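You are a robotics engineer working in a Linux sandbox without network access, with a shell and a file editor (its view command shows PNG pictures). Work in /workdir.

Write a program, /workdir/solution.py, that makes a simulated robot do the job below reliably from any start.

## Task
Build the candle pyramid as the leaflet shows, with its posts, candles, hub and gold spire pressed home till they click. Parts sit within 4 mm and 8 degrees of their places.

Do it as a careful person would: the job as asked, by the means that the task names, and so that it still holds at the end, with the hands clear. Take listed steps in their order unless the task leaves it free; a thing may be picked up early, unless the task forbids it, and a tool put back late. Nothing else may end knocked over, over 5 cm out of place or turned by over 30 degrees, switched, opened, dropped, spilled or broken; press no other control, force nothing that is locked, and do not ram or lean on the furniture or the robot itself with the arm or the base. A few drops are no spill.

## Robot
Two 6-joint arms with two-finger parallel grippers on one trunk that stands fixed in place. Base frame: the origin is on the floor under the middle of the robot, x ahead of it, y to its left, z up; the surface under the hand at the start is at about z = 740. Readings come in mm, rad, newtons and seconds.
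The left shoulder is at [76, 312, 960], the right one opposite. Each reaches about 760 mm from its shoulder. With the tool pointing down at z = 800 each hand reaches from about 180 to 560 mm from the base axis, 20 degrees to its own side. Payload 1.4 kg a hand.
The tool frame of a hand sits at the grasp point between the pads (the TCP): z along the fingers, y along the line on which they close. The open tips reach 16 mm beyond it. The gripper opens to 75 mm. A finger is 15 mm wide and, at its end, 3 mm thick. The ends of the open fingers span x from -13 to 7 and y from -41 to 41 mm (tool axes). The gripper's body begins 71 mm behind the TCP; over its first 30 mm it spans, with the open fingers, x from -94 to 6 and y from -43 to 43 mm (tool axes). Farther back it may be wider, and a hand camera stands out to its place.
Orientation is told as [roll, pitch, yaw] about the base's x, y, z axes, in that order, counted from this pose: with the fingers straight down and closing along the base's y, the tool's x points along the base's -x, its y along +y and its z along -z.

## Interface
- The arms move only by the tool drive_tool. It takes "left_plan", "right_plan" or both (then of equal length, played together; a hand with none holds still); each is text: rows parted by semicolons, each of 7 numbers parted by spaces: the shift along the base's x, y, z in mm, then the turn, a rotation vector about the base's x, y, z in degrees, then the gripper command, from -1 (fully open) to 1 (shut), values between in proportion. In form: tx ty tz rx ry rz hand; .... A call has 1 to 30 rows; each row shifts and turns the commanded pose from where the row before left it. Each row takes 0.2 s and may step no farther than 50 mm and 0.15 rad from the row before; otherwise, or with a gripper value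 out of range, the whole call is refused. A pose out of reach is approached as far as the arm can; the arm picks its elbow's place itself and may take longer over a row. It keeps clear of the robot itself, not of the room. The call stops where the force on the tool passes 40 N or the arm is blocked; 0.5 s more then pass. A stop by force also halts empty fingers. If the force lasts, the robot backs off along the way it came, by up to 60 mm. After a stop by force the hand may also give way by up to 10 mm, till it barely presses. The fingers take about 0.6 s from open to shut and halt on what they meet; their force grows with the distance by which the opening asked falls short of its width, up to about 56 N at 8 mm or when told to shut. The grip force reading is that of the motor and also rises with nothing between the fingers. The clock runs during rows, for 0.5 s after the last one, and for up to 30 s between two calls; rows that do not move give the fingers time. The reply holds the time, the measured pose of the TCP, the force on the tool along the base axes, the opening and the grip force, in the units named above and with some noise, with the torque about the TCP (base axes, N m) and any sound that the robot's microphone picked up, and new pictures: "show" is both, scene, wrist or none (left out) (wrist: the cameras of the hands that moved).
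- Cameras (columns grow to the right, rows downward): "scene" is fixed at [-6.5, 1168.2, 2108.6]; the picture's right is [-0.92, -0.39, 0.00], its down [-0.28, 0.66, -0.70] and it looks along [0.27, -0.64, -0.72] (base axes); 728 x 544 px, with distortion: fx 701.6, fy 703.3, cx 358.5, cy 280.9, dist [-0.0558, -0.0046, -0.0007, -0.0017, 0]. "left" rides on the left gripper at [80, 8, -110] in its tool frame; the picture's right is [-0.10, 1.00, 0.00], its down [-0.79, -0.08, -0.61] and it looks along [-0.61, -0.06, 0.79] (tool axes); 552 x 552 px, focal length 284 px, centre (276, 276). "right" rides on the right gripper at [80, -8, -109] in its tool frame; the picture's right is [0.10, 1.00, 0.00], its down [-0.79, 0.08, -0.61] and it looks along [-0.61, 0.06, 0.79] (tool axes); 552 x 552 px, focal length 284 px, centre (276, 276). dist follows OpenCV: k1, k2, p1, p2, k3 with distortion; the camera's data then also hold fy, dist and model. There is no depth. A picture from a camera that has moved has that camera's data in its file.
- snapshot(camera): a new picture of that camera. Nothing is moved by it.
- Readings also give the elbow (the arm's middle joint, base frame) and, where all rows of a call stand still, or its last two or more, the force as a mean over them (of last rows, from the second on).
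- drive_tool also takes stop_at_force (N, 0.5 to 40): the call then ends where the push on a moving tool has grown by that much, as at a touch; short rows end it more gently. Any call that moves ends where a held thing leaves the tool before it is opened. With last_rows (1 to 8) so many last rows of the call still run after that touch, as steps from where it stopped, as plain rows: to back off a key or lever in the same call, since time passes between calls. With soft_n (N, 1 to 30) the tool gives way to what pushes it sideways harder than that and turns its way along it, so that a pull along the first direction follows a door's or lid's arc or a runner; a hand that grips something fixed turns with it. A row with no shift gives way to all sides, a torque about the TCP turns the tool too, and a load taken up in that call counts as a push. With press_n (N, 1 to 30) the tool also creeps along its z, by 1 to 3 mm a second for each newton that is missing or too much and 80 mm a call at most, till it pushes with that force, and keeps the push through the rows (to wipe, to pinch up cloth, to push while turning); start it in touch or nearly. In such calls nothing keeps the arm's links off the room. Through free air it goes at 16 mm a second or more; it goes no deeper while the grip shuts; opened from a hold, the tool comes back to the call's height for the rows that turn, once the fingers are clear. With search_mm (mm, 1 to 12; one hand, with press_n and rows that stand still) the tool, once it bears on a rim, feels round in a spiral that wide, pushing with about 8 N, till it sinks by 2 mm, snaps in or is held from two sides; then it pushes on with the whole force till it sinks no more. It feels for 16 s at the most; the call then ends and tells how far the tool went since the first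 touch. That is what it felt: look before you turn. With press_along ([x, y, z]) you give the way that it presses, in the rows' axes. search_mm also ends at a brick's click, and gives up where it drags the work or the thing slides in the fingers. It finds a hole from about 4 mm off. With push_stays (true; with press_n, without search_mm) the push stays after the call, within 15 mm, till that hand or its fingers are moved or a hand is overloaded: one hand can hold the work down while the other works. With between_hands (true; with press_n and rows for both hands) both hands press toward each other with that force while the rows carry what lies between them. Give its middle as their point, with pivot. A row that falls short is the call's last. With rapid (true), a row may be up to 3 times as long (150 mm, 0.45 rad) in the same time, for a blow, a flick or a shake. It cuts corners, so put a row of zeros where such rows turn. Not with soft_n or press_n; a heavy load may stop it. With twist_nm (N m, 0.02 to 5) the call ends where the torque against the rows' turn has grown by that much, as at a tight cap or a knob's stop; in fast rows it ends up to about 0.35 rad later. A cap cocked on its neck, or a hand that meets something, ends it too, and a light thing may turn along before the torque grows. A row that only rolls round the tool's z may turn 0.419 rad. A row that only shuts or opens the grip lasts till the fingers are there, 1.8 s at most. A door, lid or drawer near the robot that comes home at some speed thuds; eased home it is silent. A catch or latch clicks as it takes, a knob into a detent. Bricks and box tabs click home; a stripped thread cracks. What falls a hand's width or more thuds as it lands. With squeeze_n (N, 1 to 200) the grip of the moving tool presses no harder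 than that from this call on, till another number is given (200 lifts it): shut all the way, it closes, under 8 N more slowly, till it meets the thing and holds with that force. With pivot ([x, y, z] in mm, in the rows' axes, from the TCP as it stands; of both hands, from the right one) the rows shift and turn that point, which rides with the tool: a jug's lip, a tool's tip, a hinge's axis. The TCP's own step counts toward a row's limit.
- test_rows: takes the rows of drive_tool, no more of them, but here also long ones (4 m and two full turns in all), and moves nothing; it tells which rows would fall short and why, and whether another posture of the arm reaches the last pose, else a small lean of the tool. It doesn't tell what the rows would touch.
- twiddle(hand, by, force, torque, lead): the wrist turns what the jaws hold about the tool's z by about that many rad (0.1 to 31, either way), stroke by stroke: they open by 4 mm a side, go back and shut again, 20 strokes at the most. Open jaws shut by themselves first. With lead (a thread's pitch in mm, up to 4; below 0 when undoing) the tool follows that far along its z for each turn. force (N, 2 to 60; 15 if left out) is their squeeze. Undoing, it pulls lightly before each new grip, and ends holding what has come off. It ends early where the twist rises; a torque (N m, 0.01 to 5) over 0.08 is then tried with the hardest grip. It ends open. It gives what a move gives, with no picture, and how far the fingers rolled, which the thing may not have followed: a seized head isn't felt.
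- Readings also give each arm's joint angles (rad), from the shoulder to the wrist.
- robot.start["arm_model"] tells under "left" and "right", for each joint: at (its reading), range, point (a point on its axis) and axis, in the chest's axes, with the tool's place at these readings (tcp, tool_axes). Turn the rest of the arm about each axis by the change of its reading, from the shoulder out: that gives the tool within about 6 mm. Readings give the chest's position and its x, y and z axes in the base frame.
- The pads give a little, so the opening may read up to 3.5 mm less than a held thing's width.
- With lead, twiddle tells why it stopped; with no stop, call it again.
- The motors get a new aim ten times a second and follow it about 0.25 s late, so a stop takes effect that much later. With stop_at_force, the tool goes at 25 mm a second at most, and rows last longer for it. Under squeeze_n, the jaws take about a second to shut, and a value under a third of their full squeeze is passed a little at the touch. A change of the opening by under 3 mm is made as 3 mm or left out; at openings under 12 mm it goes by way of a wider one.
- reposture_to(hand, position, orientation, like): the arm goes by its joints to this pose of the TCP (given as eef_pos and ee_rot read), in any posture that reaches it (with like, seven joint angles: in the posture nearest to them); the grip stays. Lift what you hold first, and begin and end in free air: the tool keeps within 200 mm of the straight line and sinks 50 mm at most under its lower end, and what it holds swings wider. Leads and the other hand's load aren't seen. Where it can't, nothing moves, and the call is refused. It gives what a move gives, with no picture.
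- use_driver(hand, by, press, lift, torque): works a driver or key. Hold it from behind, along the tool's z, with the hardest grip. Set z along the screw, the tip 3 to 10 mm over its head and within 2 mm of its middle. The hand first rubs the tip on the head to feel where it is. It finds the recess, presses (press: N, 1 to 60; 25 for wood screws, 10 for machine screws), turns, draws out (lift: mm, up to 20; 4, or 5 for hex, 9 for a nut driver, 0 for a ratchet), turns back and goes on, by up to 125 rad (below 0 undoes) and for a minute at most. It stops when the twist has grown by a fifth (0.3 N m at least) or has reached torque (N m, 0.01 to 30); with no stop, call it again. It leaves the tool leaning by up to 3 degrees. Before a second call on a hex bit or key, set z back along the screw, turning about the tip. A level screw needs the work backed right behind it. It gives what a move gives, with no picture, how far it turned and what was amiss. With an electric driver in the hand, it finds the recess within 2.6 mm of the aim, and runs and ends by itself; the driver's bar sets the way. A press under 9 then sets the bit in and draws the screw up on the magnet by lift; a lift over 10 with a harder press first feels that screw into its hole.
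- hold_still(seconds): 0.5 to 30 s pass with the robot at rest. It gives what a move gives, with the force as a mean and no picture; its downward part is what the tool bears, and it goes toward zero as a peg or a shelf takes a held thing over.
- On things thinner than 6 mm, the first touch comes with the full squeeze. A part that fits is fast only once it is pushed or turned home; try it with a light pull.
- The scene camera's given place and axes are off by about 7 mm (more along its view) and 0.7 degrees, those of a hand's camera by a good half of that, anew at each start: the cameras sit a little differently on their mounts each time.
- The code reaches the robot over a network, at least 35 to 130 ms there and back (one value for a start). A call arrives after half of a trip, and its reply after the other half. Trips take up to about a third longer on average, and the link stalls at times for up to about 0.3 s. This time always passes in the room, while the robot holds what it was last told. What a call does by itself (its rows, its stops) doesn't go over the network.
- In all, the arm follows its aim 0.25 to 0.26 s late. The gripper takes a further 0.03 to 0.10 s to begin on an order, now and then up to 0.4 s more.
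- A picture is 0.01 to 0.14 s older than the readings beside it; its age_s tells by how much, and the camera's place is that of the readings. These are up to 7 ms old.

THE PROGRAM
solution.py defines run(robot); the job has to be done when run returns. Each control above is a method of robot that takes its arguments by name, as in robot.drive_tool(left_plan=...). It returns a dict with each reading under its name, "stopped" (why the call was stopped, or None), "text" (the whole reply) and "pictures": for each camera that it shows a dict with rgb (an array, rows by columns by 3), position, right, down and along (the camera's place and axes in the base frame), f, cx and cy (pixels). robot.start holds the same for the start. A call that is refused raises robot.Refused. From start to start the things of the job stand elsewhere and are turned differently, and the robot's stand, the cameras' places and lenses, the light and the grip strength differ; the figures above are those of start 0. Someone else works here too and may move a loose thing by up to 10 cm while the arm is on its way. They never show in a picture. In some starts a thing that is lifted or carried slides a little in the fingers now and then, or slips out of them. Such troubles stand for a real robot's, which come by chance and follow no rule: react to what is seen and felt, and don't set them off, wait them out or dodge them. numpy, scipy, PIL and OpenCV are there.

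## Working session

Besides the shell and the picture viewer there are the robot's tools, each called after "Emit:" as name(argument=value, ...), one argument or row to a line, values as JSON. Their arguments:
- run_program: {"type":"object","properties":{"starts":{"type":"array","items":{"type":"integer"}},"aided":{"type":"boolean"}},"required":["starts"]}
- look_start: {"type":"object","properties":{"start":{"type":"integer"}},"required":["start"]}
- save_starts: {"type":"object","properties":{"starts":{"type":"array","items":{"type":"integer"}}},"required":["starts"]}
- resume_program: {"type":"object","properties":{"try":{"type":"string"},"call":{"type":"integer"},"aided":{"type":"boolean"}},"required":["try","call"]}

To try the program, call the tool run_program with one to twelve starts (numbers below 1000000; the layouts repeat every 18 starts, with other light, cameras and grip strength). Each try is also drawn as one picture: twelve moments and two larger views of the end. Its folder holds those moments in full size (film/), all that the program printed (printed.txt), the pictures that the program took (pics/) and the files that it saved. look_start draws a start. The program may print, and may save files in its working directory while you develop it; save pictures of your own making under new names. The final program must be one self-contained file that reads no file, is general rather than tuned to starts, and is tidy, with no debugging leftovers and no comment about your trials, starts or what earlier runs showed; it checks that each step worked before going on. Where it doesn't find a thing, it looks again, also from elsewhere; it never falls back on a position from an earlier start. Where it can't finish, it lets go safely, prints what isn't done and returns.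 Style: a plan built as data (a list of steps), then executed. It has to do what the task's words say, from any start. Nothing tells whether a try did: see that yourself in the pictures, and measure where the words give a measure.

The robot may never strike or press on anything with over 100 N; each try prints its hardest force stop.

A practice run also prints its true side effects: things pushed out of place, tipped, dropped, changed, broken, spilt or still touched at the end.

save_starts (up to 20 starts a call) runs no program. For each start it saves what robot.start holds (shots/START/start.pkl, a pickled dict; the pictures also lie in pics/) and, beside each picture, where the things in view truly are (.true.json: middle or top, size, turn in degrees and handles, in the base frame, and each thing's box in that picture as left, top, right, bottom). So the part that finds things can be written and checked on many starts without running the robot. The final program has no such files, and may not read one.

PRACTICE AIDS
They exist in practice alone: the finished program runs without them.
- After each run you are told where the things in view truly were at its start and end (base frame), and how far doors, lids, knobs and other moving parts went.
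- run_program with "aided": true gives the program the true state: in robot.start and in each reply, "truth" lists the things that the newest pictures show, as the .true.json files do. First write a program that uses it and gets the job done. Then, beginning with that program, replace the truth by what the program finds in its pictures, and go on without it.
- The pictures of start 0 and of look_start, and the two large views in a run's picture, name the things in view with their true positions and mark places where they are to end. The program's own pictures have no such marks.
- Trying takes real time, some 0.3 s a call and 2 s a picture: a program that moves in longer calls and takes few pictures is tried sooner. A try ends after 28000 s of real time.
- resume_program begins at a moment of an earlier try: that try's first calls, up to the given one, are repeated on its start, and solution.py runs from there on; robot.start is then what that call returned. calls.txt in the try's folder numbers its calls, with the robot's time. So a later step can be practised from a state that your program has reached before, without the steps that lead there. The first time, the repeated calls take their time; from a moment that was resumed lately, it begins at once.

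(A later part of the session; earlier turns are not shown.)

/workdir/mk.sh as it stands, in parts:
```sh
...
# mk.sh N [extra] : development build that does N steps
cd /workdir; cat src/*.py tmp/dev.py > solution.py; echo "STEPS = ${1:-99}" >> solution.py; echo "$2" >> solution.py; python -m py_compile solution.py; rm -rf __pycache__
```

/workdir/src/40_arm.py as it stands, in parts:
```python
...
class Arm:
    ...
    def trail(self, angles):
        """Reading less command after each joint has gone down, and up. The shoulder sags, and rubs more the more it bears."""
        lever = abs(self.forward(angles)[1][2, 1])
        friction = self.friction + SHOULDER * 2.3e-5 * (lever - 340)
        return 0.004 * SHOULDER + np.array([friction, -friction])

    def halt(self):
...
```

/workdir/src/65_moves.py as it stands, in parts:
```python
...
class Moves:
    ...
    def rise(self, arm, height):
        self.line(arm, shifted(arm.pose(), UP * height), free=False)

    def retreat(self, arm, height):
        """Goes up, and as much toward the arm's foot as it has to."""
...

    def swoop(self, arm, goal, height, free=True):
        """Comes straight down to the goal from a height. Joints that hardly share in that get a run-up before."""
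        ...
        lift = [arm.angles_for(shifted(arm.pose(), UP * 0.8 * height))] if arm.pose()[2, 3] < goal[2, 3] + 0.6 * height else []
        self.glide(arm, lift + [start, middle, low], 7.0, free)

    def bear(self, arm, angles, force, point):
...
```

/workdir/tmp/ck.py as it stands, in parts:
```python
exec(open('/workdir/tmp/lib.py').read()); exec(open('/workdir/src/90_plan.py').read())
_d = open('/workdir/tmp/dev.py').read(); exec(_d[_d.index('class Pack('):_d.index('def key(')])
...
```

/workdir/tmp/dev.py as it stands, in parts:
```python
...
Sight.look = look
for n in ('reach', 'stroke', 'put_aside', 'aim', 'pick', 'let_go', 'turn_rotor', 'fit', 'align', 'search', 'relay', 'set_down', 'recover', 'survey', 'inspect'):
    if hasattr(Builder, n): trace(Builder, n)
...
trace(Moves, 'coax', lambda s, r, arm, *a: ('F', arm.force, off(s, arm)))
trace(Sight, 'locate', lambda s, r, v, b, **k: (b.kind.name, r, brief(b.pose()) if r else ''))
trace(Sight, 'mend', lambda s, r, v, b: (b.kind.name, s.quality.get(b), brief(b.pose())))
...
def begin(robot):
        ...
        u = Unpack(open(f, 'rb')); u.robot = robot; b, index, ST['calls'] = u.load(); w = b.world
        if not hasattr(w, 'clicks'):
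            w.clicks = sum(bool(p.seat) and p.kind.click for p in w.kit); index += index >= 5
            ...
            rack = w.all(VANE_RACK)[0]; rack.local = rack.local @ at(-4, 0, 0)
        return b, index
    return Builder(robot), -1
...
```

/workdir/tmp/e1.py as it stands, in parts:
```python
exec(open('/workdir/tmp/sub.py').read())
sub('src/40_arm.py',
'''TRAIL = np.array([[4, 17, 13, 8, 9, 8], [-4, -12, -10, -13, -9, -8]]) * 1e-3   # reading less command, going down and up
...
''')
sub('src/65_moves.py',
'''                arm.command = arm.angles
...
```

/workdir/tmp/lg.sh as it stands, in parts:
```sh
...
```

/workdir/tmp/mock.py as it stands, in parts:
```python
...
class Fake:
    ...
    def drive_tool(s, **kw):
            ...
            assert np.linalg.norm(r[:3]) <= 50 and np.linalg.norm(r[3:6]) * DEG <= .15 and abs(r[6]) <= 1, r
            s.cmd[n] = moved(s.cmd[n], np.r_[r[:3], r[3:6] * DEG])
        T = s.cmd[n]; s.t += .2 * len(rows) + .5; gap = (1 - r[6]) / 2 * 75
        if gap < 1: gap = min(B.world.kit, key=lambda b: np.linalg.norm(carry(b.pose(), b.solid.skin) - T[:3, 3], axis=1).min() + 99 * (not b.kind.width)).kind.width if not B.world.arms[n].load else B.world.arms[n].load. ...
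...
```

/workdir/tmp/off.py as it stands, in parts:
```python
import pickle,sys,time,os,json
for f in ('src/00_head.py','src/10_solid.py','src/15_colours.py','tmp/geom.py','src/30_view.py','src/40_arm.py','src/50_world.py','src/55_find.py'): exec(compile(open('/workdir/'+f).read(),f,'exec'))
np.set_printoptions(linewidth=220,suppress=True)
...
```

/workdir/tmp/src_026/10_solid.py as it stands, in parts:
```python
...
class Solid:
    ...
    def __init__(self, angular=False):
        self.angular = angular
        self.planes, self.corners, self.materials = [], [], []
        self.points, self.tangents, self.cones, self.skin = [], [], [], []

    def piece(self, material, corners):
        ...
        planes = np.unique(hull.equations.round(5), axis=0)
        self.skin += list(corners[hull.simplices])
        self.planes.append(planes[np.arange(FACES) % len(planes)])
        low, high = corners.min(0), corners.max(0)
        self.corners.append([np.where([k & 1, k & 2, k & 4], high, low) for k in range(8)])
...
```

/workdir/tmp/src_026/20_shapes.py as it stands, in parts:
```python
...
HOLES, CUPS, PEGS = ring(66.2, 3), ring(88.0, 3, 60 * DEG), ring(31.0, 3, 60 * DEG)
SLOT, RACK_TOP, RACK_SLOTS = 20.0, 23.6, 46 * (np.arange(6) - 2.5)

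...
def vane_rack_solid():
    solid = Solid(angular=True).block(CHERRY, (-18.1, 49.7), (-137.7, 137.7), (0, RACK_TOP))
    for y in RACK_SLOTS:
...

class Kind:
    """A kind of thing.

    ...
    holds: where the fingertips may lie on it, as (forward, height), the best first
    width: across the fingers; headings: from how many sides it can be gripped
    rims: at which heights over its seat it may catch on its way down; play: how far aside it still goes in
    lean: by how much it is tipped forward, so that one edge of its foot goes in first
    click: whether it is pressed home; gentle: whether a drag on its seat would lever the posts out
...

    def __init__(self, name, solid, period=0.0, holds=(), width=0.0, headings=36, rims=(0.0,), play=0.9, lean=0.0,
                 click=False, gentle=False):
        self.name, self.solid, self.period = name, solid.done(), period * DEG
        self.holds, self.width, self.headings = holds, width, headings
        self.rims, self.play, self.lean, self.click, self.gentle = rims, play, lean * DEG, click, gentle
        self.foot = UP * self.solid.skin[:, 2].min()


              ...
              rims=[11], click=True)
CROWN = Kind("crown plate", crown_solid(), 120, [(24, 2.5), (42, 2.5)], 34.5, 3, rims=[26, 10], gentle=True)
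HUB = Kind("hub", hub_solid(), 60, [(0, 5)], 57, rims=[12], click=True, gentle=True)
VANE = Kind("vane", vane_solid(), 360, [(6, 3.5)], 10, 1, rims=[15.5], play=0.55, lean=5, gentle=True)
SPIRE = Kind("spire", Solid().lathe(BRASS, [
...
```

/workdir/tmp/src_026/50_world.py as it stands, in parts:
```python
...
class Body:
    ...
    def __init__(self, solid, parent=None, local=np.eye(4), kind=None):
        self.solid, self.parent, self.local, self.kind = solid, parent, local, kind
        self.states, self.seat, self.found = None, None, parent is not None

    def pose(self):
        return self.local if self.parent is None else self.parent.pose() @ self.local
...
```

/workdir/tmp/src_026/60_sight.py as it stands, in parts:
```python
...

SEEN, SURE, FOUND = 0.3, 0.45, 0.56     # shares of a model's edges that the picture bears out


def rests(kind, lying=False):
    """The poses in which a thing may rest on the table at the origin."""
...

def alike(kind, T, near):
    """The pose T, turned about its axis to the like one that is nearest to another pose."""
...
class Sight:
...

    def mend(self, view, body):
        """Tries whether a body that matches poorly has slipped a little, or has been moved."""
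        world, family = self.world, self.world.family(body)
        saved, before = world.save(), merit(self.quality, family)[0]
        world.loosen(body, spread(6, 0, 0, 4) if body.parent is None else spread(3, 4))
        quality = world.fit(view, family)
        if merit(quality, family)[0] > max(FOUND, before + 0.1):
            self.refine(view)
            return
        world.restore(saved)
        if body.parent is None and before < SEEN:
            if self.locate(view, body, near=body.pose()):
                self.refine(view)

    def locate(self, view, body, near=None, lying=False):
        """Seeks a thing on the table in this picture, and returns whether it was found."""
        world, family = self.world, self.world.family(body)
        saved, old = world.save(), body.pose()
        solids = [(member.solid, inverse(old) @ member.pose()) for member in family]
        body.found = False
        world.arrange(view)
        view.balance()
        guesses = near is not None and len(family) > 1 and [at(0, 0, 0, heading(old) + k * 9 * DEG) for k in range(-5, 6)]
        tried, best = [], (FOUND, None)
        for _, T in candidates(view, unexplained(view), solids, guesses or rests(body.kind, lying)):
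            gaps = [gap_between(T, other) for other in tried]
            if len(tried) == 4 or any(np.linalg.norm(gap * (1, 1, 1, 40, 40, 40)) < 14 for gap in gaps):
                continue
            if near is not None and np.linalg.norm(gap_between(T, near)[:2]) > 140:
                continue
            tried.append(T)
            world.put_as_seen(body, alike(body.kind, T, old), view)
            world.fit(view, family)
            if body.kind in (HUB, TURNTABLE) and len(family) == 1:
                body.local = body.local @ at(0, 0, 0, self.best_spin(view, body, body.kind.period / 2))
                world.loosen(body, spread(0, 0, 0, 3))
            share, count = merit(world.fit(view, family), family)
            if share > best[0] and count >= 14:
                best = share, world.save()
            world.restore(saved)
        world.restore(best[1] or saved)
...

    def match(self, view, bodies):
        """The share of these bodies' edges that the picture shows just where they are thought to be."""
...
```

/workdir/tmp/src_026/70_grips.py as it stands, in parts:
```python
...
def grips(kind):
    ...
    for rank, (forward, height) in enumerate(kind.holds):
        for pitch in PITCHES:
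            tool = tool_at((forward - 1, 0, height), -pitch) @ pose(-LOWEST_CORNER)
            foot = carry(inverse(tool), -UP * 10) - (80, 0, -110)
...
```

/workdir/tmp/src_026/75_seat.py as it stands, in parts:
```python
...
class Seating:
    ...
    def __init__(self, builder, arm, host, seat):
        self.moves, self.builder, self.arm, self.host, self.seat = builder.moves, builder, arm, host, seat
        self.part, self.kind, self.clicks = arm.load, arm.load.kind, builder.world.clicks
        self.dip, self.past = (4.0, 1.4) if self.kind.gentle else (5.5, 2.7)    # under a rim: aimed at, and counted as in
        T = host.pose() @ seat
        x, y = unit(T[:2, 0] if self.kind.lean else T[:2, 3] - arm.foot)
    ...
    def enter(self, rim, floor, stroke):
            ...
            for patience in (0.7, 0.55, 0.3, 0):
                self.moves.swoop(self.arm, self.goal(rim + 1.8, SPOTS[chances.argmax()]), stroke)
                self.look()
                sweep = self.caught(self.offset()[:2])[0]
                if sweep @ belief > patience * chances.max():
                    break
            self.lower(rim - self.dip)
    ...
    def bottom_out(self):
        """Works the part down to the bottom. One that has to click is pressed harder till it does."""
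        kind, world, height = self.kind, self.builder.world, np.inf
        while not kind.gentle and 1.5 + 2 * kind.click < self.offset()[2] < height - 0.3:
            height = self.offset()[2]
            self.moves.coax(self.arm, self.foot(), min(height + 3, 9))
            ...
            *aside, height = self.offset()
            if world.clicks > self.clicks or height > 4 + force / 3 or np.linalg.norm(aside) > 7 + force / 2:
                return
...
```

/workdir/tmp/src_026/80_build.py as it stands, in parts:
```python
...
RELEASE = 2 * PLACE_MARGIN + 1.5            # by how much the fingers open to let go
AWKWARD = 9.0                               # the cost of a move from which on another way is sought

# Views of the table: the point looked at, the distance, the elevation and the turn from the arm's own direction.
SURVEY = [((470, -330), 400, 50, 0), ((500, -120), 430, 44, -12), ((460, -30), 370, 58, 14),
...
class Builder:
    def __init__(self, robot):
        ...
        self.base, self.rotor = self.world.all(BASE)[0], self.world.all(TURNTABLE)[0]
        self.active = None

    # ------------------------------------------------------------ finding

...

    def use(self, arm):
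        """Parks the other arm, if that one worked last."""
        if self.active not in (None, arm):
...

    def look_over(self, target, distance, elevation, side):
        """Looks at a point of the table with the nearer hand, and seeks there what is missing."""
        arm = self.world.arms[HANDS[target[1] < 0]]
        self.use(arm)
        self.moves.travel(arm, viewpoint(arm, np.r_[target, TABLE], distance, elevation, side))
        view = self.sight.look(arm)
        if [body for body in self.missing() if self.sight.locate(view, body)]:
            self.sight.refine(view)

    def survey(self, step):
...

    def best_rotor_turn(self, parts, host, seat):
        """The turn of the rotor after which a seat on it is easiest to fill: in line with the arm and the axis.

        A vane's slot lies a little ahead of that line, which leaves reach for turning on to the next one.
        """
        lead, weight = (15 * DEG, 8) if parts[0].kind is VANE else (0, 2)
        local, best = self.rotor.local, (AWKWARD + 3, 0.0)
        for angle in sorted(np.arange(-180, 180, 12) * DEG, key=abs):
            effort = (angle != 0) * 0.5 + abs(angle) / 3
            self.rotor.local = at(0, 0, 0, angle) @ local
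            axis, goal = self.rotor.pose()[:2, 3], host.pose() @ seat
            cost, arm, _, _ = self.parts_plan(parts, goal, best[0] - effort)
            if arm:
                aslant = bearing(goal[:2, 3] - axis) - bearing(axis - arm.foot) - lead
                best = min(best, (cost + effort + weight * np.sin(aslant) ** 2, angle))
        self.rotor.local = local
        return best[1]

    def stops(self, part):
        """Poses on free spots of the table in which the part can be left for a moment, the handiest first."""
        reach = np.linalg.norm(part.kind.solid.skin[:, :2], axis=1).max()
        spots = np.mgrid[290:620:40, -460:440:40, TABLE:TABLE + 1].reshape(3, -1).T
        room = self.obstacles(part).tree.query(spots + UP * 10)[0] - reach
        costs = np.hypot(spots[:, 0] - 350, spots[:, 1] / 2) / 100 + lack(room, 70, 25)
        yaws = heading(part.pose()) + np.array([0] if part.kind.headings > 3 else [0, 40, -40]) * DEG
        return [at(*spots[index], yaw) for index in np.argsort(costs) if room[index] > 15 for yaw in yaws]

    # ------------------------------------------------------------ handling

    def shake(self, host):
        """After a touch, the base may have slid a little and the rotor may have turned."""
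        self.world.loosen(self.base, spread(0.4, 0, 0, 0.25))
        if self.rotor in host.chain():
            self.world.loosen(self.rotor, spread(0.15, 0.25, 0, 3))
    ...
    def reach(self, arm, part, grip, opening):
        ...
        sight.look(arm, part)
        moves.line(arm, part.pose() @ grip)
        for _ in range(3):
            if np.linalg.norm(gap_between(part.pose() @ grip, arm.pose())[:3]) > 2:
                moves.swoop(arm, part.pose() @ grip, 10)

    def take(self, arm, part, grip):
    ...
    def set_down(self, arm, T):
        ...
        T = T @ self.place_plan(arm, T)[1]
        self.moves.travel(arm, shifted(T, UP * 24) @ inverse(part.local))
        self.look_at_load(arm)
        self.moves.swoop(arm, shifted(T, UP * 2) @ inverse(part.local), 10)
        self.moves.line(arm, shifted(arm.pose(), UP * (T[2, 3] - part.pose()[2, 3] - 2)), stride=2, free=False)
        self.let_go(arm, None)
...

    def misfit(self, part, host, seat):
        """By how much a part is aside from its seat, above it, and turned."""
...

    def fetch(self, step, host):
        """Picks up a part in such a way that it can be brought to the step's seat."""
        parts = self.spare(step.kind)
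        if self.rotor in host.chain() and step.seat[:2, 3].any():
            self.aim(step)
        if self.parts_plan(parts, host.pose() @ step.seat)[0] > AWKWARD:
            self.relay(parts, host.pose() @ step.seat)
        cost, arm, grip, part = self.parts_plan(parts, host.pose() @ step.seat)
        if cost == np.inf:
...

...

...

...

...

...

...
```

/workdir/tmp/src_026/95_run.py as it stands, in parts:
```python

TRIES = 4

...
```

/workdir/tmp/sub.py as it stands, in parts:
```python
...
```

```bash
cd /workdir && cat > tmp/e2.py <<'E'
exec(open('/workdir/tmp/sub.py').read())
sub('src/10_solid.py',
'''        self.angular = angular
''', '''        self.angular, self.volume = angular, 0.0
''',
'''        self.skin += list(corners[hull.simplices])
''', '''        self.skin += list(corners[hull.simplices])
        self.volume += hull.volume
''')
sub('src/20_shapes.py',
'''    width: across the fingers; headings: from how many sides it can be gripped
''', '''    width: across the fingers; headings: from how many sides it can be gripped
    pitch: the least forward lean of the fingers at which they have enough purchase
''',
'''holds=(), width=0.0, headings=36, rims=(0.0,), play=0.9, lean=0.0,
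                 click=False, gentle=False):''', '''holds=(), width=0.0, headings=36, pitch=0.0, rims=(0.0,), play=0.9,
                 lean=0.0, click=False, gentle=False):''',
'''        self.holds, self.width, self.headings = holds, width, headings
''', '''        self.holds, self.width, self.headings, self.pitch = holds, width, headings, pitch * DEG
''',
'''        self.foot = UP * self.solid.skin[:, 2].min()
''', '''        self.foot, self.weight = UP * solid.skin[:, 2].min(), WOOD * solid.volume
''',
'''class Kind:
''', '''WOOD = 6e-6     # newtons per cubic mm


class Kind:
''',
'''[(24, 2.5), (42, 2.5)], 34.5, 3, rims=[26, 10], gentle=True)''', '''[(24, 1.5), (42, 1.5)], 34.5, 3, pitch=40, rims=[26.7, 10.8], gentle=True)''',
'''VANE = Kind("vane", vane_solid(), 360, [(6, 3.5)]''', '''VANE = Kind("vane", vane_solid(), 360, [(8.5, 3.5)]''',
'''SLOT, RACK_TOP, RACK_SLOTS = 20.0, 23.6, 46 * (np.arange(6) - 2.5)''', '''SLOT, RACK_TOP, RACK_SIDES, RACK_SLOTS = 20.0, 23.6, (-18.1, 49.7), 46 * (np.arange(6) - 2.5)''',
'''block(CHERRY, (-18.1, 49.7), (-137.7''', '''block(CHERRY, RACK_SIDES, (-137.7''')
sub('src/40_arm.py',
'''        """Reading less command after each joint has gone down, and up. The shoulder sags, and rubs more the more it bears."""
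        lever = abs(self.forward(angles)[1][2, 1])
        friction = self.friction + SHOULDER * 2.3e-5 * (lever - 340)
        return 0.004 * SHOULDER + np.array([friction, -friction])
''', '''        """Reading less command after each joint has gone down, and up. The shoulder rubs more, the more it bears."""
        levers = self.forward(angles)[1][2]
        sag = 0.004 * SHOULDER - levers / STIFFNESS * (self.load.kind.weight if self.load else 0)
        friction = self.friction + SHOULDER * 2.3e-5 * (abs(levers) - 340)
        return np.array([sag + friction, sag - friction])
''')
sub('src/50_world.py',
'''        self.states, self.seat, self.found = None, None, parent is not None
''', '''        self.states, self.seat, self.found = None, None, parent is not None
        self.stock = parent, local
''')
sub('src/65_moves.py',
'''        self.line(arm, shifted(arm.pose(), UP * height), free=False)

''', '''        self.line(arm, shifted(arm.pose(), UP * height))

''',
'''    def swoop(self, arm, goal, height, free=True):''', '''    def swoop(self, arm, goal, height):''',
'''[start, middle, low], 7.0, free)
''', '''[start, middle, low], 7.0)

    def settle(self, arm, goal, tolerances):
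        """Comes down anew till the tool rests near the goal. Returns how far off it stays, in tolerances."""
        for attempt in range(4):
            miss = np.linalg.norm(gap_between(goal, arm.pose())[:3] / tolerances)
            if miss < 1 or attempt == 3:
                return miss
            self.swoop(arm, goal, 10)
''')
sub('src/70_grips.py',
'''        for pitch in PITCHES:
''', '''        for pitch in PITCHES[PITCHES > kind.pitch]:
''')
sub('src/75_seat.py',
'''        self.part, self.kind, self.clicks = arm.load, arm.load.kind, builder.world.clicks
        self.dip, self.past = (4.0, 1.4) if self.kind.gentle else (5.5, 2.7)    # under a rim: aimed at, and counted as in
''', '''        self.part, self.kind = arm.load, arm.load.kind
        # From a rim: how far over it the part waits, how far under it a touch is aimed, and from where on it is in.
        self.hover, self.dip, self.past = (2.5, 4.0, 1.6) if self.kind.gentle else (1.8, 5.5, 2.7)
''',
'''self.goal(rim + 1.8, SPOTS''', '''self.goal(rim + self.hover, SPOTS''',
'''                if sweep @ belief > patience * chances.max():
''', '''                if sweep @ belief > patience * chances.max() or self.offset()[2] < rim - 3:
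''',
'''        kind, world, height = self.kind, self.builder.world, np.inf
''', '''        kind, world, height = self.kind, self.builder.world, np.inf
        clicks = world.clicks
''',
'''world.clicks > self.clicks or''', '''world.clicks > clicks or''')
sub('src/80_build.py',
'''AWKWARD = 9.0                               # the cost of a move from which on another way is sought
''', '''AWKWARD = 9.0                               # the cost of a move from which on another way is sought
ROOMY = 352.0                               # from this x on, the robot's own front does not hinder a grip on a vane
''',
'''        self.active = None

''', '''        self.rack, self.shoved = self.world.all(VANE_RACK)[0], 0.0
        self.active = None

''',
'''    def use(self, arm):
''', '''    def nearer(self, point):
        return min(self.arms, key=lambda arm: np.linalg.norm(arm.foot - point[:2]))

    def use(self, arm):
''',
'''        arm = self.world.arms[HANDS[target[1] < 0]]
''', '''        arm = self.nearer(target)
''')
between('src/80_build.py', '''    def best_rotor_turn(''', '''    def stops(''', '''    def best_rotor_turn(self, parts, host, seat):
        """The turn of the rotor after which a seat on it is easiest to fill: in line with the arm and the axis.

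        A vane's slot lies a little ahead of that line, which leaves reach for turning on to the next one.
        """
        local, axis, best = self.rotor.local, self.rotor.pose()[:2, 3], (AWKWARD + 3, 0.0)
        if parts[0].kind is VANE:
            return wrap(bearing(axis - self.nearer(self.rack.pose()[:2, 3]).foot) + 15 * DEG - heading(host.pose() @ seat))
        for angle in sorted(np.arange(-180, 180, 12) * DEG, key=abs):
            effort = (angle != 0) * 0.5 + abs(angle) / 3
            self.rotor.local = at(0, 0, 0, angle) @ local
            goal = host.pose() @ seat
            cost, arm, _, _ = self.parts_plan(parts, goal, best[0] - effort)
            if arm:
                aslant = bearing(goal[:2, 3] - axis) - bearing(axis - arm.foot)
                best = min(best, (cost + effort + 2 * np.sin(aslant) ** 2, angle))
        self.rotor.local = local
        return best[1]

    def best_shove(self, vanes):
        """How far to push the rack away so that these vanes are easy to grip, short of touching anything else."""
        family = self.world.family(self.rack)
        others = Obstacles(placed(body for body in self.world.parts if body not in family))
        cloud = np.vstack([carry(T, solid.skin) for solid, T in placed(family)])
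        wanted, way = ROOMY - min(vane.pose()[0, 3] for vane in vanes), 0
        while way < wanted and others.tree.query(cloud + self.rack.pose()[:3, 0] * (way + 3))[0].min() > 12:
            way += 3
        return way

''')
sub('src/80_build.py',
'''        """After a touch, the base may have slid a little and the rotor may have turned."""
        self.world.loosen(self.base, spread(0.4, 0, 0, 0.25))
''', '''        """After a touch, the host may have slid a little and the rotor may have turned."""
        self.world.loosen(host.chain()[-1], spread(0.4, 0, 0, 0.25))
''',
'''        moves.line(arm, part.pose() @ grip)
        for _ in range(3):
            if np.linalg.norm(gap_between(part.pose() @ grip, arm.pose())[:3]) > 2:
                moves.swoop(arm, part.pose() @ grip, 10)
''', '''        goal = part.pose() @ grip
        moves.settle(arm, shifted(goal, UP * 14), (2.8, 2.8, 8))
        moves.line(arm, goal)
        if moves.settle(arm, goal, 2.0) > 2:
            raise Trouble(f"the fingers do not get round the {kind.name}", part)
''',
'''    def misfit(self''', '''    def shove(self, way):
        """Slides the vane rack along its own x, with both open fingers against one of its long sides."""
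        moves, rack, side = self.moves, self.rack, np.sign(way)
        arm = self.nearer(rack.pose()[:2, 3])
        touch = tool_at((RACK_SIDES[0] - 21 if way > 0 else RACK_SIDES[1] + 7, 0, 21), 0)
        self.use(arm)
        arm.opening = OPENING
        moves.travel(arm, rack.pose() @ at(-7 * side, 0, 60) @ touch)
        self.sight.look(arm, rack)
        moves.line(arm, rack.pose() @ at(-7 * side, 0, 60) @ touch, rack.pose() @ at(-7 * side, 0, 0) @ touch)
        before = rack.pose()
        moves.line(arm, before @ at(way + 3 * side, 0, 0) @ touch, stride=5, free=False)
        rack.local = before @ at((inverse(before) @ arm.pose() @ inverse(touch))[0, 3], 0, 0)
        self.shoved += (inverse(before) @ rack.local)[0, 3]
        self.world.loosen(rack, spread(3, 0, 0, 2))
        moves.line(arm, *(rack.pose() @ at(-9 * side, 0, height) @ touch for height in (3, 60)))
        self.sight.look(arm, rack)

    def misfit(self''')
between('src/80_build.py', '''    def fetch(self''', '''    # ------------------------------------------------------------ the steps''', '''    def fetch(self, step, host):
        """Picks up a part in such a way that it can be brought to the step's seat."""
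        parts = self.spare(step.kind)
        if self.rotor in host.chain() and step.seat[:2, 3].any():
            self.aim(step)
        cost = self.parts_plan(parts, host.pose() @ step.seat)[0]
        if cost > 2.5 and parts[0].parent is self.rack and (way := self.best_shove(parts)) > 8:
            self.shove(way)
        elif cost > AWKWARD and step.kind.foot[2] > -1:
            self.relay(parts, host.pose() @ step.seat)
        cost, arm, grip, part = self.parts_plan(parts, host.pose() @ step.seat)
        if cost == np.inf:
            raise Trouble(f"no hand can bring the {step.kind.name} to its seat")
        self.pick(arm, part, grip)

    def put_aside(self, arm):
        """Sets the held part back in its rack, or else on a free spot of the table."""
        rack, seat = arm.load.stock
        cost, spin = self.place_plan(arm, rack.pose() @ seat) if rack else (np.inf, None)
        if cost < AWKWARD:
            Seating(self, arm, rack, seat @ spin).insert()
            self.let_go(arm, rack)
            return
        stop = next((T for T in self.stops(arm.load) if self.place_plan(arm, T)[0] < 4), None)
        if stop is None:
            raise Trouble(f"there is no place to put the {arm.load.kind.name} down")
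        self.set_down(arm, stop)

''')
sub('src/80_build.py',
'''heading(self.rotor.local) + angle, 12 * DEG)''', '''heading(self.rotor.local) + angle, 11 * DEG)''',
'''        seating.bottom_out()
''', '''        clicks = world.clicks
        seating.bottom_out()
''',
'''world.clicks <= seating.clicks if''', '''world.clicks <= clicks if''',
'''    def align(self''', '''    def replace(self, step):
        """Draws the vane rack back to where it stood."""
        if self.shoved > 15:
            self.shove(-self.shoved)

    def align(self''')
sub('src/90_plan.py',
'''    Step("fit", SPIRE''', '''    Step("replace", VANE_RACK),
    Step("fit", SPIRE''')
sub('src/95_run.py', 'TRIES = 4', 'TRIES = 5')
sub('tmp/dev.py', "'recover', 'survey', 'inspect'", "'recover', 'survey', 'inspect', 'shove'")
between('tmp/dev.py', "        if not hasattr(w, 'clicks'):", "        return b, index", "")
E
python tmp/e2.py && ./mk.sh 99 && for k in 1 5; do python tmp/mock.py $k; grep -h "shove\|TROUBLE\|relay" /tmp/mock/out.txt; done
```

```text
fit the turntable: the turntable is not home
fit the turntable: the turntable is not home
fit the turntable: the turntable is not home
fit the turntable: the turntable is not home
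fit the turntable: the turntable is not home
GAVE UP at 1
1 calls 97 time 172.89999999999998 real 2.2054903507232666
 27   53    0   TROUBLE the turntable is not home
 44   82    0   TROUBLE the turntable is not home
 62  113    1   TROUBLE the turntable is not home
 80  144    1   TROUBLE the turntable is not home
 97  172    2   TROUBLE the turntable is not home
fit the turntable: the turntable is not home
fit the turntable: the turntable is not home
fit the turntable: the turntable is not home
fit the turntable: the turntable is not home
fit the turntable: the turntable is not home
GAVE UP at 1
5 calls 98 time 173.6 real 2.1082565784454346
 28   55    0   TROUBLE the turntable is not home
 45   83    0   TROUBLE the turntable is not home
 63  114    1   TROUBLE the turntable is not home
 81  145    1   TROUBLE the turntable is not home
 98  173    2   TROUBLE the turntable is not home
```

```bash
cd /workdir && awk '$1>=15 && $1<=28 {$2="";$3="";print}' /tmp/mock/out.txt | cut -c1-160
```

```text
16   line <622.6 161.0 841.0 p44 h-8> err [-1.96 1.5 -4.39] F [-0.8 0.2 0. ]
20   grip 0.00 gap 12 F [-0.8 0.2 0. ]
21   line <620.9 161.4 901.7 p43 h-7> err [ 2.21 -0.59 16.31] F [-0.8 0.2 0. ]
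21   look left
21   seating
22   travel left <454.9 -28.7 926.5 p43 h-62> [-0.44 -1.47 0.37] q3 1.55
22   look left
22   enter 42 -1 11
23   look left
24   line <454.0 -28.5 897.0 p43 h-62> err [ 0.21 -0.15 0.23] F [-0.8 0.2 0. ] OFF [-0.23 -0.22 36.74] tilt 0.2
24   sink -1
25   line <454.2 -28.6 859.5 p43 h-62> err [-0.03 0.03 0.3 ] F [-0.8 0.2 0. ] OFF [-0.1 -0.21 -0.68] tilt 0.3
25   bottom_out
25   let_go left base
26   relax F [-0.8 0.2 0. ] OFF [2.46 0.11 5.88] tilt 0.9
27   grip 19.50 gap 19.5 F [-0.8 0.2 0. ]
28   line <455.6 -29.4 966.7 p44 h-63> err [-0.55 0.4 10.24] F [-0.8 0.2 0. ]
28   look left
28   misfit 2.46 aside 5.88 high 0.9 deg, clicks 0
28   TROUBLE the turntable is not home
28   recover turntable
```

```bash
cd /workdir && python - <<'E'
exec(open('/workdir/tmp/sub.py').read())
sub('tmp/mock.py', "s.cmd[n] = moved(s.cmd[n], np.r_[r[:3], r[3:6] * DEG])\n", "s.cmd[n] = moved(s.cmd[n], np.r_[r[:3], r[3:6] * DEG]); a = s.arms[n]; q = a.solve(s.cmd[n]); a.load = B.world.arms[n].load; tr_ = a.trail(q); a.angles = np.clip(a.angles, q + tr_[1], q + tr_[0])\n",
"T = s.cmd[n]; s.t", "T = a.forward(a.angles)[0]; s.t")
E
for k in 1 5; do python tmp/mock.py $k; grep -h "shove\|TROUBLE\|relay" /tmp/mock/out.txt; done;  awk '$1>=15 && $1<=28 {$2="";$3="";print}' /tmp/mock/out.txt | cut -c1-160
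```

```text
1 calls 349 time 668.8999999999999 real 48.51501274108887
139  259   37   relay  <519.6 -141.6 761.6 p0 h2>
5 calls 345 time 678.9 real 44.90367817878723
205  380   38   shove 72
321  629   44  shove -75.05
15   line <622.6 161.1 905.0 p43 h-7> err [-0.05 0.01 -0.07] F [-0.8 0.2 0. ]
15   look left
15   seating
16   travel left <455.6 -30.4 929.8 p43 h-62> [0.02 0. 0.03] q3 1.54
16   look left
16   enter 42 -1 11
17   look left
18   line <454.7 -29.6 900.3 p44 h-63> err [ 0.01 -0.01 0.02] F [-0.8 0.2 0. ] OFF [-1.17 0.01 36.52] tilt 0.0
18   sink -1
19   line <454.7 -29.6 862.8 p44 h-63> err [ 0.01 -0.01 0.02] F [-0.8 0.2 0. ] OFF [-1.16 0.01 -0.98] tilt 0.0
19   bottom_out
19   let_go left base
20   relax F [-0.8 0.2 0. ] OFF [-1.16 0.01 -0.98] tilt 0.0
21   grip 19.50 gap 19.5 F [-0.8 0.2 0. ]
22   line <454.8 -29.6 959.8 p44 h-63> err [ 0.01 -0.01 0.03] F [-0.8 0.2 0. ]
22   look left
22   misfit 1.16 aside -0.98 high 0.0 deg, clicks 0
22   === STEP 2 fit the toadstool
22   fit fit the toadstool
22   misfit 171.69 aside -30.40 high 0.0 deg, clicks 0
22   aim fit the toadstool
22   turn_rotor -0.70 0.19
22   pick left toadstool <-7.0 2.5 33.0 p44 h-20>
22   reach left toadstool <-7.0 2.5 33.0 p44 h-20> 39.00
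23   travel left <421.0 161.5 818.0 p44 h-20> [-0.01 0.01 -0.02] q3 2.42
23   look left
24   line <421.0 161.5 787.0 p44 h-20> err [-0.01 0.01 -0.02] F [-0.8 0.2 0. ]
24   look left
25   line <421.0 161.5 773.0 p44 h-20> err [-0.01 0.01 -0.02] F [-0.8 0.2 0. ]
26   grip 0.00 gap 25 F [-0.8 0.2 0. ]
27   line <421.0 161.6 802.0 p43 h-19> err [-0.01 0.01 -0.02] F [-0.8 0.2 0. ]
27   look left
27   seating
28   travel left <436.4 -5.9 834.4 p43 h-57> [ 0.02 -0.01 0.04] q3 1.91
28   look left
28   enter 7 -1 11
```

```bash
cd /workdir && ./mk.sh 99 "
def try_shove(self, step):
    way = self.best_shove(self.spare(VANE)); note('way', way, brief(self.rack.pose())); self.shove(max(way, 15)); note('now', brief(self.rack.pose()), self.shoved); self.shoved += 1e-3
Builder.try_shove = try_shove
PLAN[1:] = [Step('try_shove'), Step('replace'), Step('finish')]
"
```

```text
(no output)
```

Emit:
run_program(
  starts=[5,11],
)

```text
start 5: the program ran to its end; ended at 72 s after 38 calls; force stops 0; side effects: none; picture: runs/029_start5/film.png
truly, at the start (base frame, mm): pyramid base middle [459.0, -37.0, 772.0], turned -103.0 degrees; turntable middle [630.0, 160.0, 821.0], turned -88.0 degrees; little fir middle [383.0, 341.0, 767.0], turned -55.0 degrees; little fir middle [514.0, 185.0, 767.0], turned -84.0 degrees; little toadstool middle [428.0, 159.0, 760.0], turned -84.0 degrees; crown plate middle [519.0, -269.0, 745.0], turned -75.0 degrees; fan vane middle [316.0, -207.0, 766.0], turned 5.0 degrees; fan vane middle [321.0, -253.0, 766.0], turned 5.0 degrees; fan vane middle [325.0, -299.0, 766.0], turned 5.0 degrees; fan vane middle [329.0, -345.0, 766.0], turned 5.0 degrees; fan vane middle [334.0, -391.0, 766.0], turned 5.0 degrees;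 fan vane middle [338.0, -437.0, 766.0], turned 5.0 degrees; turned post middle [505.0, 377.0, 821.0], turned -80.0 degrees; red candle middle [446.0, 367.0, 781.0], turned -80.0 degrees; turned post middle [514.0, 323.0, 821.0], turned -80.0 degrees; red candle middle [455.0, 313.0, 781.0], turned -80.0 degrees
truly, at the end (base frame, mm): pyramid base middle [459.0, -37.0, 772.0], turned -103.0 degrees; turntable middle [630.0, 160.0, 821.0], turned -88.0 degrees; little fir middle [514.0, 185.0, 767.0], turned -84.0 degrees; little toadstool middle [428.0, 159.0, 760.0], turned -84.0 degrees; crown plate middle [519.0, -269.0, 745.0], turned -75.0 degrees; fan vane middle [315.0, -209.0, 766.0], turned 6.0 degrees; fan vane middle [320.0, -255.0, 766.0], turned 5.0 degrees; fan vane middle [324.0, -302.0, 766.0], turned 3.0 degrees; fan vane middle [328.0, -343.0, 766.0], turned 10.0 degrees; fan vane middle [333.0, -392.0, 766.0], turned 6.0 degrees; fan vane middle [338.0, -437.0, 766.0], turned 6.0 degrees; turned post middle [505.0, 377.0, 821.0], turned -80.0 degrees; turned post middle [514.0, 323.0, 821.0], turned -80.0 degrees; red candle middle [455.0, 313.0, 781.0], turned -80.0 degrees; turned post middle [523.0, 269.0, 821.0], turned -80.0 degrees; red candle middle [464.0, 259.0, 781.0], turned -80.0 degrees

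start 11: the program ran to its end; ended at 72 s after 39 calls; force stops 0; side effects: none; picture: runs/029_start11/film.png
truly, at the start (base frame, mm): pyramid base middle [501.0, -37.0, 772.0], turned -82.0 degrees; turntable middle [469.0, 172.0, 821.0], turned -99.0 degrees; little fir middle [451.0, 360.0, 767.0], turned -120.0 degrees; little fir middle [463.0, 265.0, 767.0], turned -64.0 degrees; little toadstool middle [332.0, 141.0, 760.0], turned -57.0 degrees; crown plate middle [531.0, -282.0, 745.0], turned -95.0 degrees; fan vane middle [363.0, -258.0, 766.0], turned -10.0 degrees; fan vane middle [355.0, -303.0, 766.0], turned -10.0 degrees; fan vane middle [347.0, -349.0, 766.0], turned -10.0 degrees; fan vane middle [339.0, -394.0, 766.0], turned -10.0 degrees; fan vane middle [331.0, -439.0, 766.0], turned -10.0 degrees; fan vane middle [323.0, -484.0, 766.0], turned -10.0 degrees; turned post middle [634.0, 375.0, 821.0], turned -95.0 degrees; red candle middle [574.0, 380.0, 781.0], turned -95.0 degrees; turned post middle [629.0, 320.0, 821.0], turned -95.0 degrees; red candle middle [569.0, 325.0, 781.0], turned -95.0 degrees
truly, at the end (base frame, mm): pyramid base middle [501.0, -37.0, 772.0], turned -82.0 degrees; turntable middle [469.0, 172.0, 821.0], turned -99.0 degrees; little fir middle [451.0, 360.0, 767.0], turned -120.0 degrees; little fir middle [463.0, 265.0, 767.0], turned -64.0 degrees; little toadstool middle [332.0, 141.0, 760.0], turned -57.0 degrees; crown plate middle [531.0, -282.0, 745.0], turned -95.0 degrees; fan vane middle [368.0, -257.0, 766.0], turned -10.0 degrees; fan vane middle [359.0, -303.0, 766.0], turned -11.0 degrees; fan vane middle [349.0, -350.0, 766.0], turned -14.0 degrees; fan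 vane middle [341.0, -390.0, 766.0], turned -6.0 degrees; fan vane middle [332.0, -438.0, 766.0], turned -10.0 degrees; fan vane middle [323.0, -482.0, 766.0], turned -8.0 degrees; turned post middle [634.0, 375.0, 821.0], turned -95.0 degrees; red candle middle [574.0, 380.0, 781.0], turned -95.0 degrees; turned post middle [629.0, 320.0, 821.0], turned -95.0 degrees; red candle middle [569.0, 325.0, 781.0], turned -95.0 degrees
```

```bash
cd /workdir && bash tmp/lg.sh 029_start5 17 40 170; bash tmp/lg.sh 029_start11 17 40 170
```

```text
17 look left base 0.82/244
18 travel left <390.9 94.0 968.9 p14 h-48> [-0.73 2.13 5.3 ] q3 1.35
19 look left base 0.82/252
19 search (400 0)
20 CHECKPOINT before step 1 call 20 real 97 s
20 === STEP 1 try_shove
20 way 75 <288.5 -326.2 740.0 p0 h5>
20 shove 75
21 travel left <285.0 330.0 1000.0 p14 h0> [-3.41 1.79 -3.96] q3 1.96
22 travel right <242.5 -330.3 821.0 p0 h5> [-0.4 2.7 2.35] q3 2.44
23 look right vane r 0.82/168 base 0.76/107
24 line <242.8 -330.2 761.0 p0 h5> err [0.13 -0.42 0.09] F [0.3 -0.1 0.8]
25 line <327.5 -322.6 761.0 p0 h5> err [-21.3 -3.36 8.93] F [-4.2 -0.9 5.4]
26 line <294.9 -325.5 821.0 p0 h5> err [1.92 0.36 -1.03] F [0.4 -0.3 0. ]
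27 look right vane r 0.82/173 base 0.77/95
27 now <336.2 -321.5 740.0 p0 h4> 54.303595024893525
28 CHECKPOINT before step 2 call 28 real 142 s
28 === STEP 2 replace
28 shove -54.30
29 travel right <399.6 -316.3 821.0 p0 h4> [2.71 -0.84 4.09] q3 1.73
30 look right vane r 0.82/94 base 0.83/85
31 line <400.1 -316.3 761.0 p0 h4> err [-1.75 0.95 2.2 ] F [0.2 -0.9 0.4]
32 line <336.0 -321.6 761.0 p0 h4> err [9.06 0.71 1.04] F [2.3 1.4 0.1]
33 line <354.6 -320.0 821.0 p0 h4> err [2.61 -1.16 -1.21] F [0.4 1.1 -1.1]
34 look right vane r 0.83/92 base 0.75/79 vane 0.42/61
35 CHECKPOINT before step 3 call 35 real 184 s
35 === STEP 3 finish
36 line <357.0 -321.2 849.6 p0 h4> err [0.82 0.11 1. ] F [-0.5 0.3 -0.4]
37 travel right <285.0 -330.0 1000.0 p14 h0> [0.66 -0.1 2.57] q3 1.93
38 CHECKPOINT before step 4 call 38 real 193 s
17 look left base 0.79/219
18 travel left <394.4 91.5 972.6 p14 h-48> [1.44 0.51 3.65] q3 1.36
19 look left base 0.82/255
19 search (400 0)
20 CHECKPOINT before step 1 call 20 real 99 s
20 === STEP 1 try_shove
20 way 69 <305.5 -365.6 740.0 p0 h-10>
20 shove 69
21 travel left <285.0 330.0 1000.0 p14 h0> [0.88 0.16 -0.99] q3 1.96
22 travel right <260.1 -357.2 821.0 p0 h-10> [-0.02 1.07 -0.98] q3 2.35
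23 look right vane r 0.85/172 base 0.67/68
24 line <260.7 -357.4 761.0 p0 h-10> err [-0.55 -1.08 1.7 ] F [-1.2 0. 0.5]
26 line <338.4 -371.6 761.0 p0 h-10> err [-21.16 2.61 7.83] F [-4.1 0.9 5.7]
27 line <306.4 -365.8 821.0 p0 h-10> err [-1.03 0. -3.06] F [0.5 -0.2 -1.5]
28 look right vane r 0.85/171 base 0.81/71
28 now <348.4 -372.9 740.0 p0 h-11> 48.582196308180414
29 CHECKPOINT before step 2 call 29 real 147 s
29 === STEP 2 replace
29 shove -48.58
30 travel right <410.8 -385.3 821.1 p0 h-11> [1.42 -0.26 1.49] q3 1.59
31 look right vane r 0.82/56 base 0.84/10
32 line <411.6 -384.3 761.1 p0 h-11> err [-2.05 -0.12 -2.15] F [-0.2 -0.4 0.7]
33 line <354.1 -373.0 761.0 p0 h-11> err [11.66 -1.21 -0.06] F [3.2 -1.1 -0.8]
34 line <375.0 -377.1 821.1 p0 h-11> err [2.96 -0.19 -1.13] F [0.3 -0.5 0.1]
35 look right vane r 0.84/88 base 0.83/34 vane 0.35/60
36 CHECKPOINT before step 3 call 36 real 185 s
36 === STEP 3 finish
37 line <377.1 -375.5 849.2 p0 h-11> err [1.04 -1.13 -0.95] F [-0.5 0.6 -0.9]
38 travel right <285.0 -330.0 1000.0 p14 h0> [-0.16 -1.86 -1.42] q3 1.93
39 CHECKPOINT before step 4 call 39 real 194 s
```

```bash
cd /workdir && cat > tmp/e3.py <<'E'
exec(open('/workdir/tmp/sub.py').read())
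between('src/80_build.py', '''        before = rack.pose()
''', '''        self.world.loosen(rack, spread(3, 0, 0, 2))''', '''        before, lead = rack.pose(), 0.0
        for _ in range(2):
            moves.line(arm, before @ at(way + lead, 0, 0) @ touch, stride=5, free=False)
            made, _, lifted = (inverse(before) @ arm.pose() @ inverse(touch))[:3, 3]
            made -= 0.9 * lifted * (way > 0)    # the fingers' slanting edges ride up
            lead = np.clip(way - made, -30, 30)
        rack.local, self.shoved = before @ at(made, 0, 0), self.shoved + made
''')
between('src/60_sight.py', '''def rests(kind''', '''def alike(''', '''def standing(kind):
    """The poses in which a thing may stand on the table at the origin."""
    yaws = np.arange(-45, 46, 9) if kind in RACKS else np.arange(0, max(kind.period / DEG, 1), 12)
    return [at(0, 0, 0, yaw * DEG) for yaw in (yaws if kind not in (HUB, TURNTABLE) else [0])]


def lying(kind):
    """The poses in which a round thing may lie on its side."""
    skin, tilts = kind.solid.skin, [turn((0, angle * DEG, 0)) for angle in range(80, 110)]
    R = min(tilts, key=lambda R: np.mean(skin @ R[2]) - np.min(skin @ R[2]))
    return [at(0, 0, -np.min(skin @ R[2]), yaw * DEG) @ pose(R=R) for yaw in range(0, 360, 12)]


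''')
between('src/60_sight.py', '''    def mend(self''', '''    def match(self''', '''    def mend(self, view, body):
        """Tries whether a body that matches poorly has slipped a little, has swung in the fingers, or has been moved."""
        world, family = self.world, self.world.family(body)
        saved, before = world.save(), merit(self.quality, family)[0]
        for swing in SWINGS if body is view.arm.load else SWINGS[:1]:
            body.local = pose(PINCH, turn((0, swing, 0))) @ pose(-PINCH) @ body.local
            world.loosen(body, spread(6, 0, 0, 4) if body.parent is None else spread(3, 4))
            if merit(world.fit(view, family), family)[0] > max(FOUND, before + 0.1):
                self.refine(view)
                return
            world.restore(saved)
        if body.parent is None and before < SEEN:
            old = body.pose()
            rests = [at(0, 0, 0, heading(old) + k * 9 * DEG) for k in range(-5, 6)] if len(family) > 1 else standing(body.kind)
            self.locate(view, body, rests, within=140)

    def locate(self, view, body, rests, within=np.inf):
        """Seeks a thing that rests on the table in one of these ways, and returns whether it was found."""
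        world, old, found = self.world, body.pose(), body.found
        solids = [(member.solid, inverse(old) @ member.pose()) for member in world.family(body)]
        body.found = False
        world.arrange(view)
        view.balance()
        body.found, guesses = found, []
        for _, T in candidates(view, unexplained(view), solids, rests):
            new = all(np.linalg.norm(gap_between(T, other) * (1, 1, 1, 40, 40, 40)) > 14 for other in guesses)
            if new and 220 < T[0, 3] < 740 and abs(T[1, 3]) < 600 and np.linalg.norm(gap_between(T, old)[:2]) < within:
                guesses.append(T)
        return self.confirm(view, body, None, [alike(body.kind, T, old) for T in guesses[:4]])

    def confirm(self, view, body, host, guesses):
        """Puts a thing at that one of some rough poses, on a host or on the table, which the picture bears out."""
        world, family = self.world, self.world.family(body)
        saved, best = world.save(), (FOUND, None)
        for T in guesses:
            world.put(body, host, T, spread(2.5, 4)) if host else world.put_as_seen(body, T, view)
            world.fit(view, family)
            if body.kind in (HUB, TURNTABLE) and len(family) == 1:
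                body.local = body.local @ at(0, 0, 0, self.best_spin(view, body, body.kind.period / 2))
                world.loosen(body, spread(0, 0, 0, 3))
            share, count = merit(world.fit(view, family), family)
            if share > best[0] and count >= 14:
                best = share, world.save()
            world.restore(saved)
        if best[1]:
            world.restore(best[1])
            self.refine(view)
        return bool(best[1])

''')
sub('src/60_sight.py', '''SEEN, SURE, FOUND = 0.3, 0.45, 0.56     # shares of a model's edges that the picture bears out
''', '''SEEN, SURE, FOUND = 0.3, 0.45, 0.56     # shares of a model's edges that the picture bears out
PINCH = np.array([0.0, 0.0, 10.0])      # the point of the tool about which a held part may swing
SWINGS = np.array([0, 12, -12, 24, -24, 36, -36, 48, -48]) * DEG
''')
sub('src/80_build.py', '''        if [body for body in self.missing() if self.sight.locate(view, body)]:
            self.sight.refine(view)
''', '''        for body in self.missing():
            self.seek(view, body)

    def seek(self, view, body):
        """A part that has slipped or been knocked may be caught over its seat, or lie on its side."""
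        step, kind, sight = self.step, body.kind, self.sight
        if step.kind is kind and step.host:
            host = self.world.all(step.host)[0]
            spins = np.arange(-60, 60, 15) * DEG if kind is CROWN else [0]
            guesses = [step.seat] + [step.seat @ at(0, 0, rim, spin) for rim in kind.rims for spin in spins]
            if sight.confirm(view, body, host, [host.pose() @ T for T in guesses]):
                return
        if not sight.locate(view, body, standing(kind)) and step.kind is kind and (kind is TURNTABLE or not kind.period):
            sight.locate(view, body, lying(kind))
''',
'''        self.active = None

''', '''        self.active = self.step = None

''',
'''        self.moves.travel(arm, shifted(T, UP * 24) @ inverse(part.local))
        self.look_at_load(arm)
''', '''        self.moves.travel(arm, shifted(T, UP * 24) @ inverse(part.local))
        with suppress(Trouble):
            self.look_at_load(arm)
''',
'''aside < 3 and height < kind.rims[-1] - 3:''', '''aside < 3 and -4 < height < kind.rims[-1] - 3:''')
between('src/80_build.py', '''    def recover(self''', None, '''    def recover(self, suspect):
        """Gets the hand clear, takes another look at the suspect, and finds what has been lost."""
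        arm = self.active
        self.moves.relax(arm)
        if arm.load and arm.gap < arm.load.kind.width - 7:
            suspect, arm.load = arm.load, None
            self.world.lose(suspect)
        if not arm.load and arm.opening == 0:
            self.moves.grip(arm, max(arm.gap + 8, 30))
        self.moves.retreat(arm, 50)
        if suspect and suspect is not arm.load:
            place = suspect.pose()[:3, 3].clip((300, -480, TABLE), (620, 420, TABLE + 120))
            self.shake(suspect)
            self.look_over(place, 340, 55, 0, arm if arm.load else None)
            for body in suspect.chain()[::-1]:
                share, count = merit(self.sight.quality, [body])
                if not body.seat and share < SURE and (body is suspect or count >= 40):
                    self.world.lose(body)
                    break
            self.search(place[:2])
''')
sub('src/80_build.py', '''    def look_over(self, target, distance, elevation, side):
        """Looks at a point of the table with the nearer hand, and seeks there what is missing."""
        arm = self.nearer(target)
        self.use(arm)
        self.moves.travel(arm, viewpoint(arm, np.r_[target, TABLE], distance, elevation, side))
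''', '''    def look_over(self, target, distance, elevation, side):
        """Looks at a point with the nearer hand, or with one that holds a part, and seeks there what is missing."""
        arm = next((arm for arm in self.arms if arm.load), self.nearer(target))
        self.use(arm)
        self.moves.travel(arm, viewpoint(arm, np.r_[target, TABLE][:3], distance, elevation, side))
''', ''', 340, 55, 0, arm if arm.load else None)''', ''', 340, 55, 0)''')
sub('src/95_run.py', '''    trouble = None
''', '''    builder.step, trouble = step, None
''', "getattr(trouble, 'suspect', None)", 'getattr(trouble, "suspect", None)')
sub('tmp/dev.py', "trace(Sight, 'locate', lambda s, r, v, b, **k: (b.kind.name, r, brief(b.pose()) if r else ''))",
"trace(Sight, 'confirm', lambda s, r, v, b, h, g: (b.kind.name, brief(h), len(g), r, brief(b.pose()) if r else '', s.quality.get(b) if r else ''))")
E
python tmp/e3.py && sed -n 15,75p src/80_build.py
```

```text
def viewpoint(arm, target, distance, elevation, side=0.0):
    """The tool pose from which the camera sees a point, well below the fingertips."""
    azimuth = bearing(target[:2] - arm.foot) + side * DEG
    eye = target - distance * turn(UP * azimuth) @ turn((0, elevation * DEG, 0))[:, 0]
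    return tool_at(eye, (elevation - 72) * DEG, azimuth) @ pose(-arm.camera.local[:3, 3])


def cheapest(plans):
    return min(plans, key=lambda plan: plan[0])


class Builder:
    def __init__(self, robot):
        self.world = World(robot.start)
        self.sight, self.moves = Sight(robot, self.world), Moves(robot, self.world)
        self.arms = list(self.world.arms.values())
        self.base, self.rotor = self.world.all(BASE)[0], self.world.all(TURNTABLE)[0]
        self.rack, self.shoved = self.world.all(VANE_RACK)[0], 0.0
        self.active = self.step = None

    # ------------------------------------------------------------ finding

    def home(self, arm):
        return tool_at((285, np.sign(arm.foot[1]) * 330, 1000), -15 * DEG)

    def nearer(self, point):
        return min(self.arms, key=lambda arm: np.linalg.norm(arm.foot - point[:2]))

    def use(self, arm):
        """Parks the other arm, if that one worked last."""
        if self.active not in (None, arm):
            self.moves.travel(self.active, self.home(self.active))
        self.active = arm

    def missing(self):
        return [body for body in self.world.kit if body.parent is None and not body.found]

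    def look_over(self, target, distance, elevation, side):
        """Looks at a point with the nearer hand, or with one that holds a part, and seeks there what is missing."""
        arm = next((arm for arm in self.arms if arm.load), self.nearer(target))
        self.use(arm)
        self.moves.travel(arm, viewpoint(arm, np.r_[target, TABLE][:3], distance, elevation, side))
        view = self.sight.look(arm)
        for body in self.missing():
            self.seek(view, body)

    def seek(self, view, body):
        """A part that has slipped or been knocked may be caught over its seat, or lie on its side."""
        step, kind, sight = self.step, body.kind, self.sight
        if step.kind is kind and step.host:
            host = self.world.all(step.host)[0]
            spins = np.arange(-60, 60, 15) * DEG if kind is CROWN else [0]
            guesses = [step.seat] + [step.seat @ at(0, 0, rim, spin) for rim in kind.rims for spin in spins]
            if sight.confirm(view, body, host, [host.pose() @ T for T in guesses]):
                return
        if not sight.locate(view, body, standing(kind)) and step.kind is kind and (kind is TURNTABLE or not kind.period):
            sight.locate(view, body, lying(kind))

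    def survey(self, step):
```

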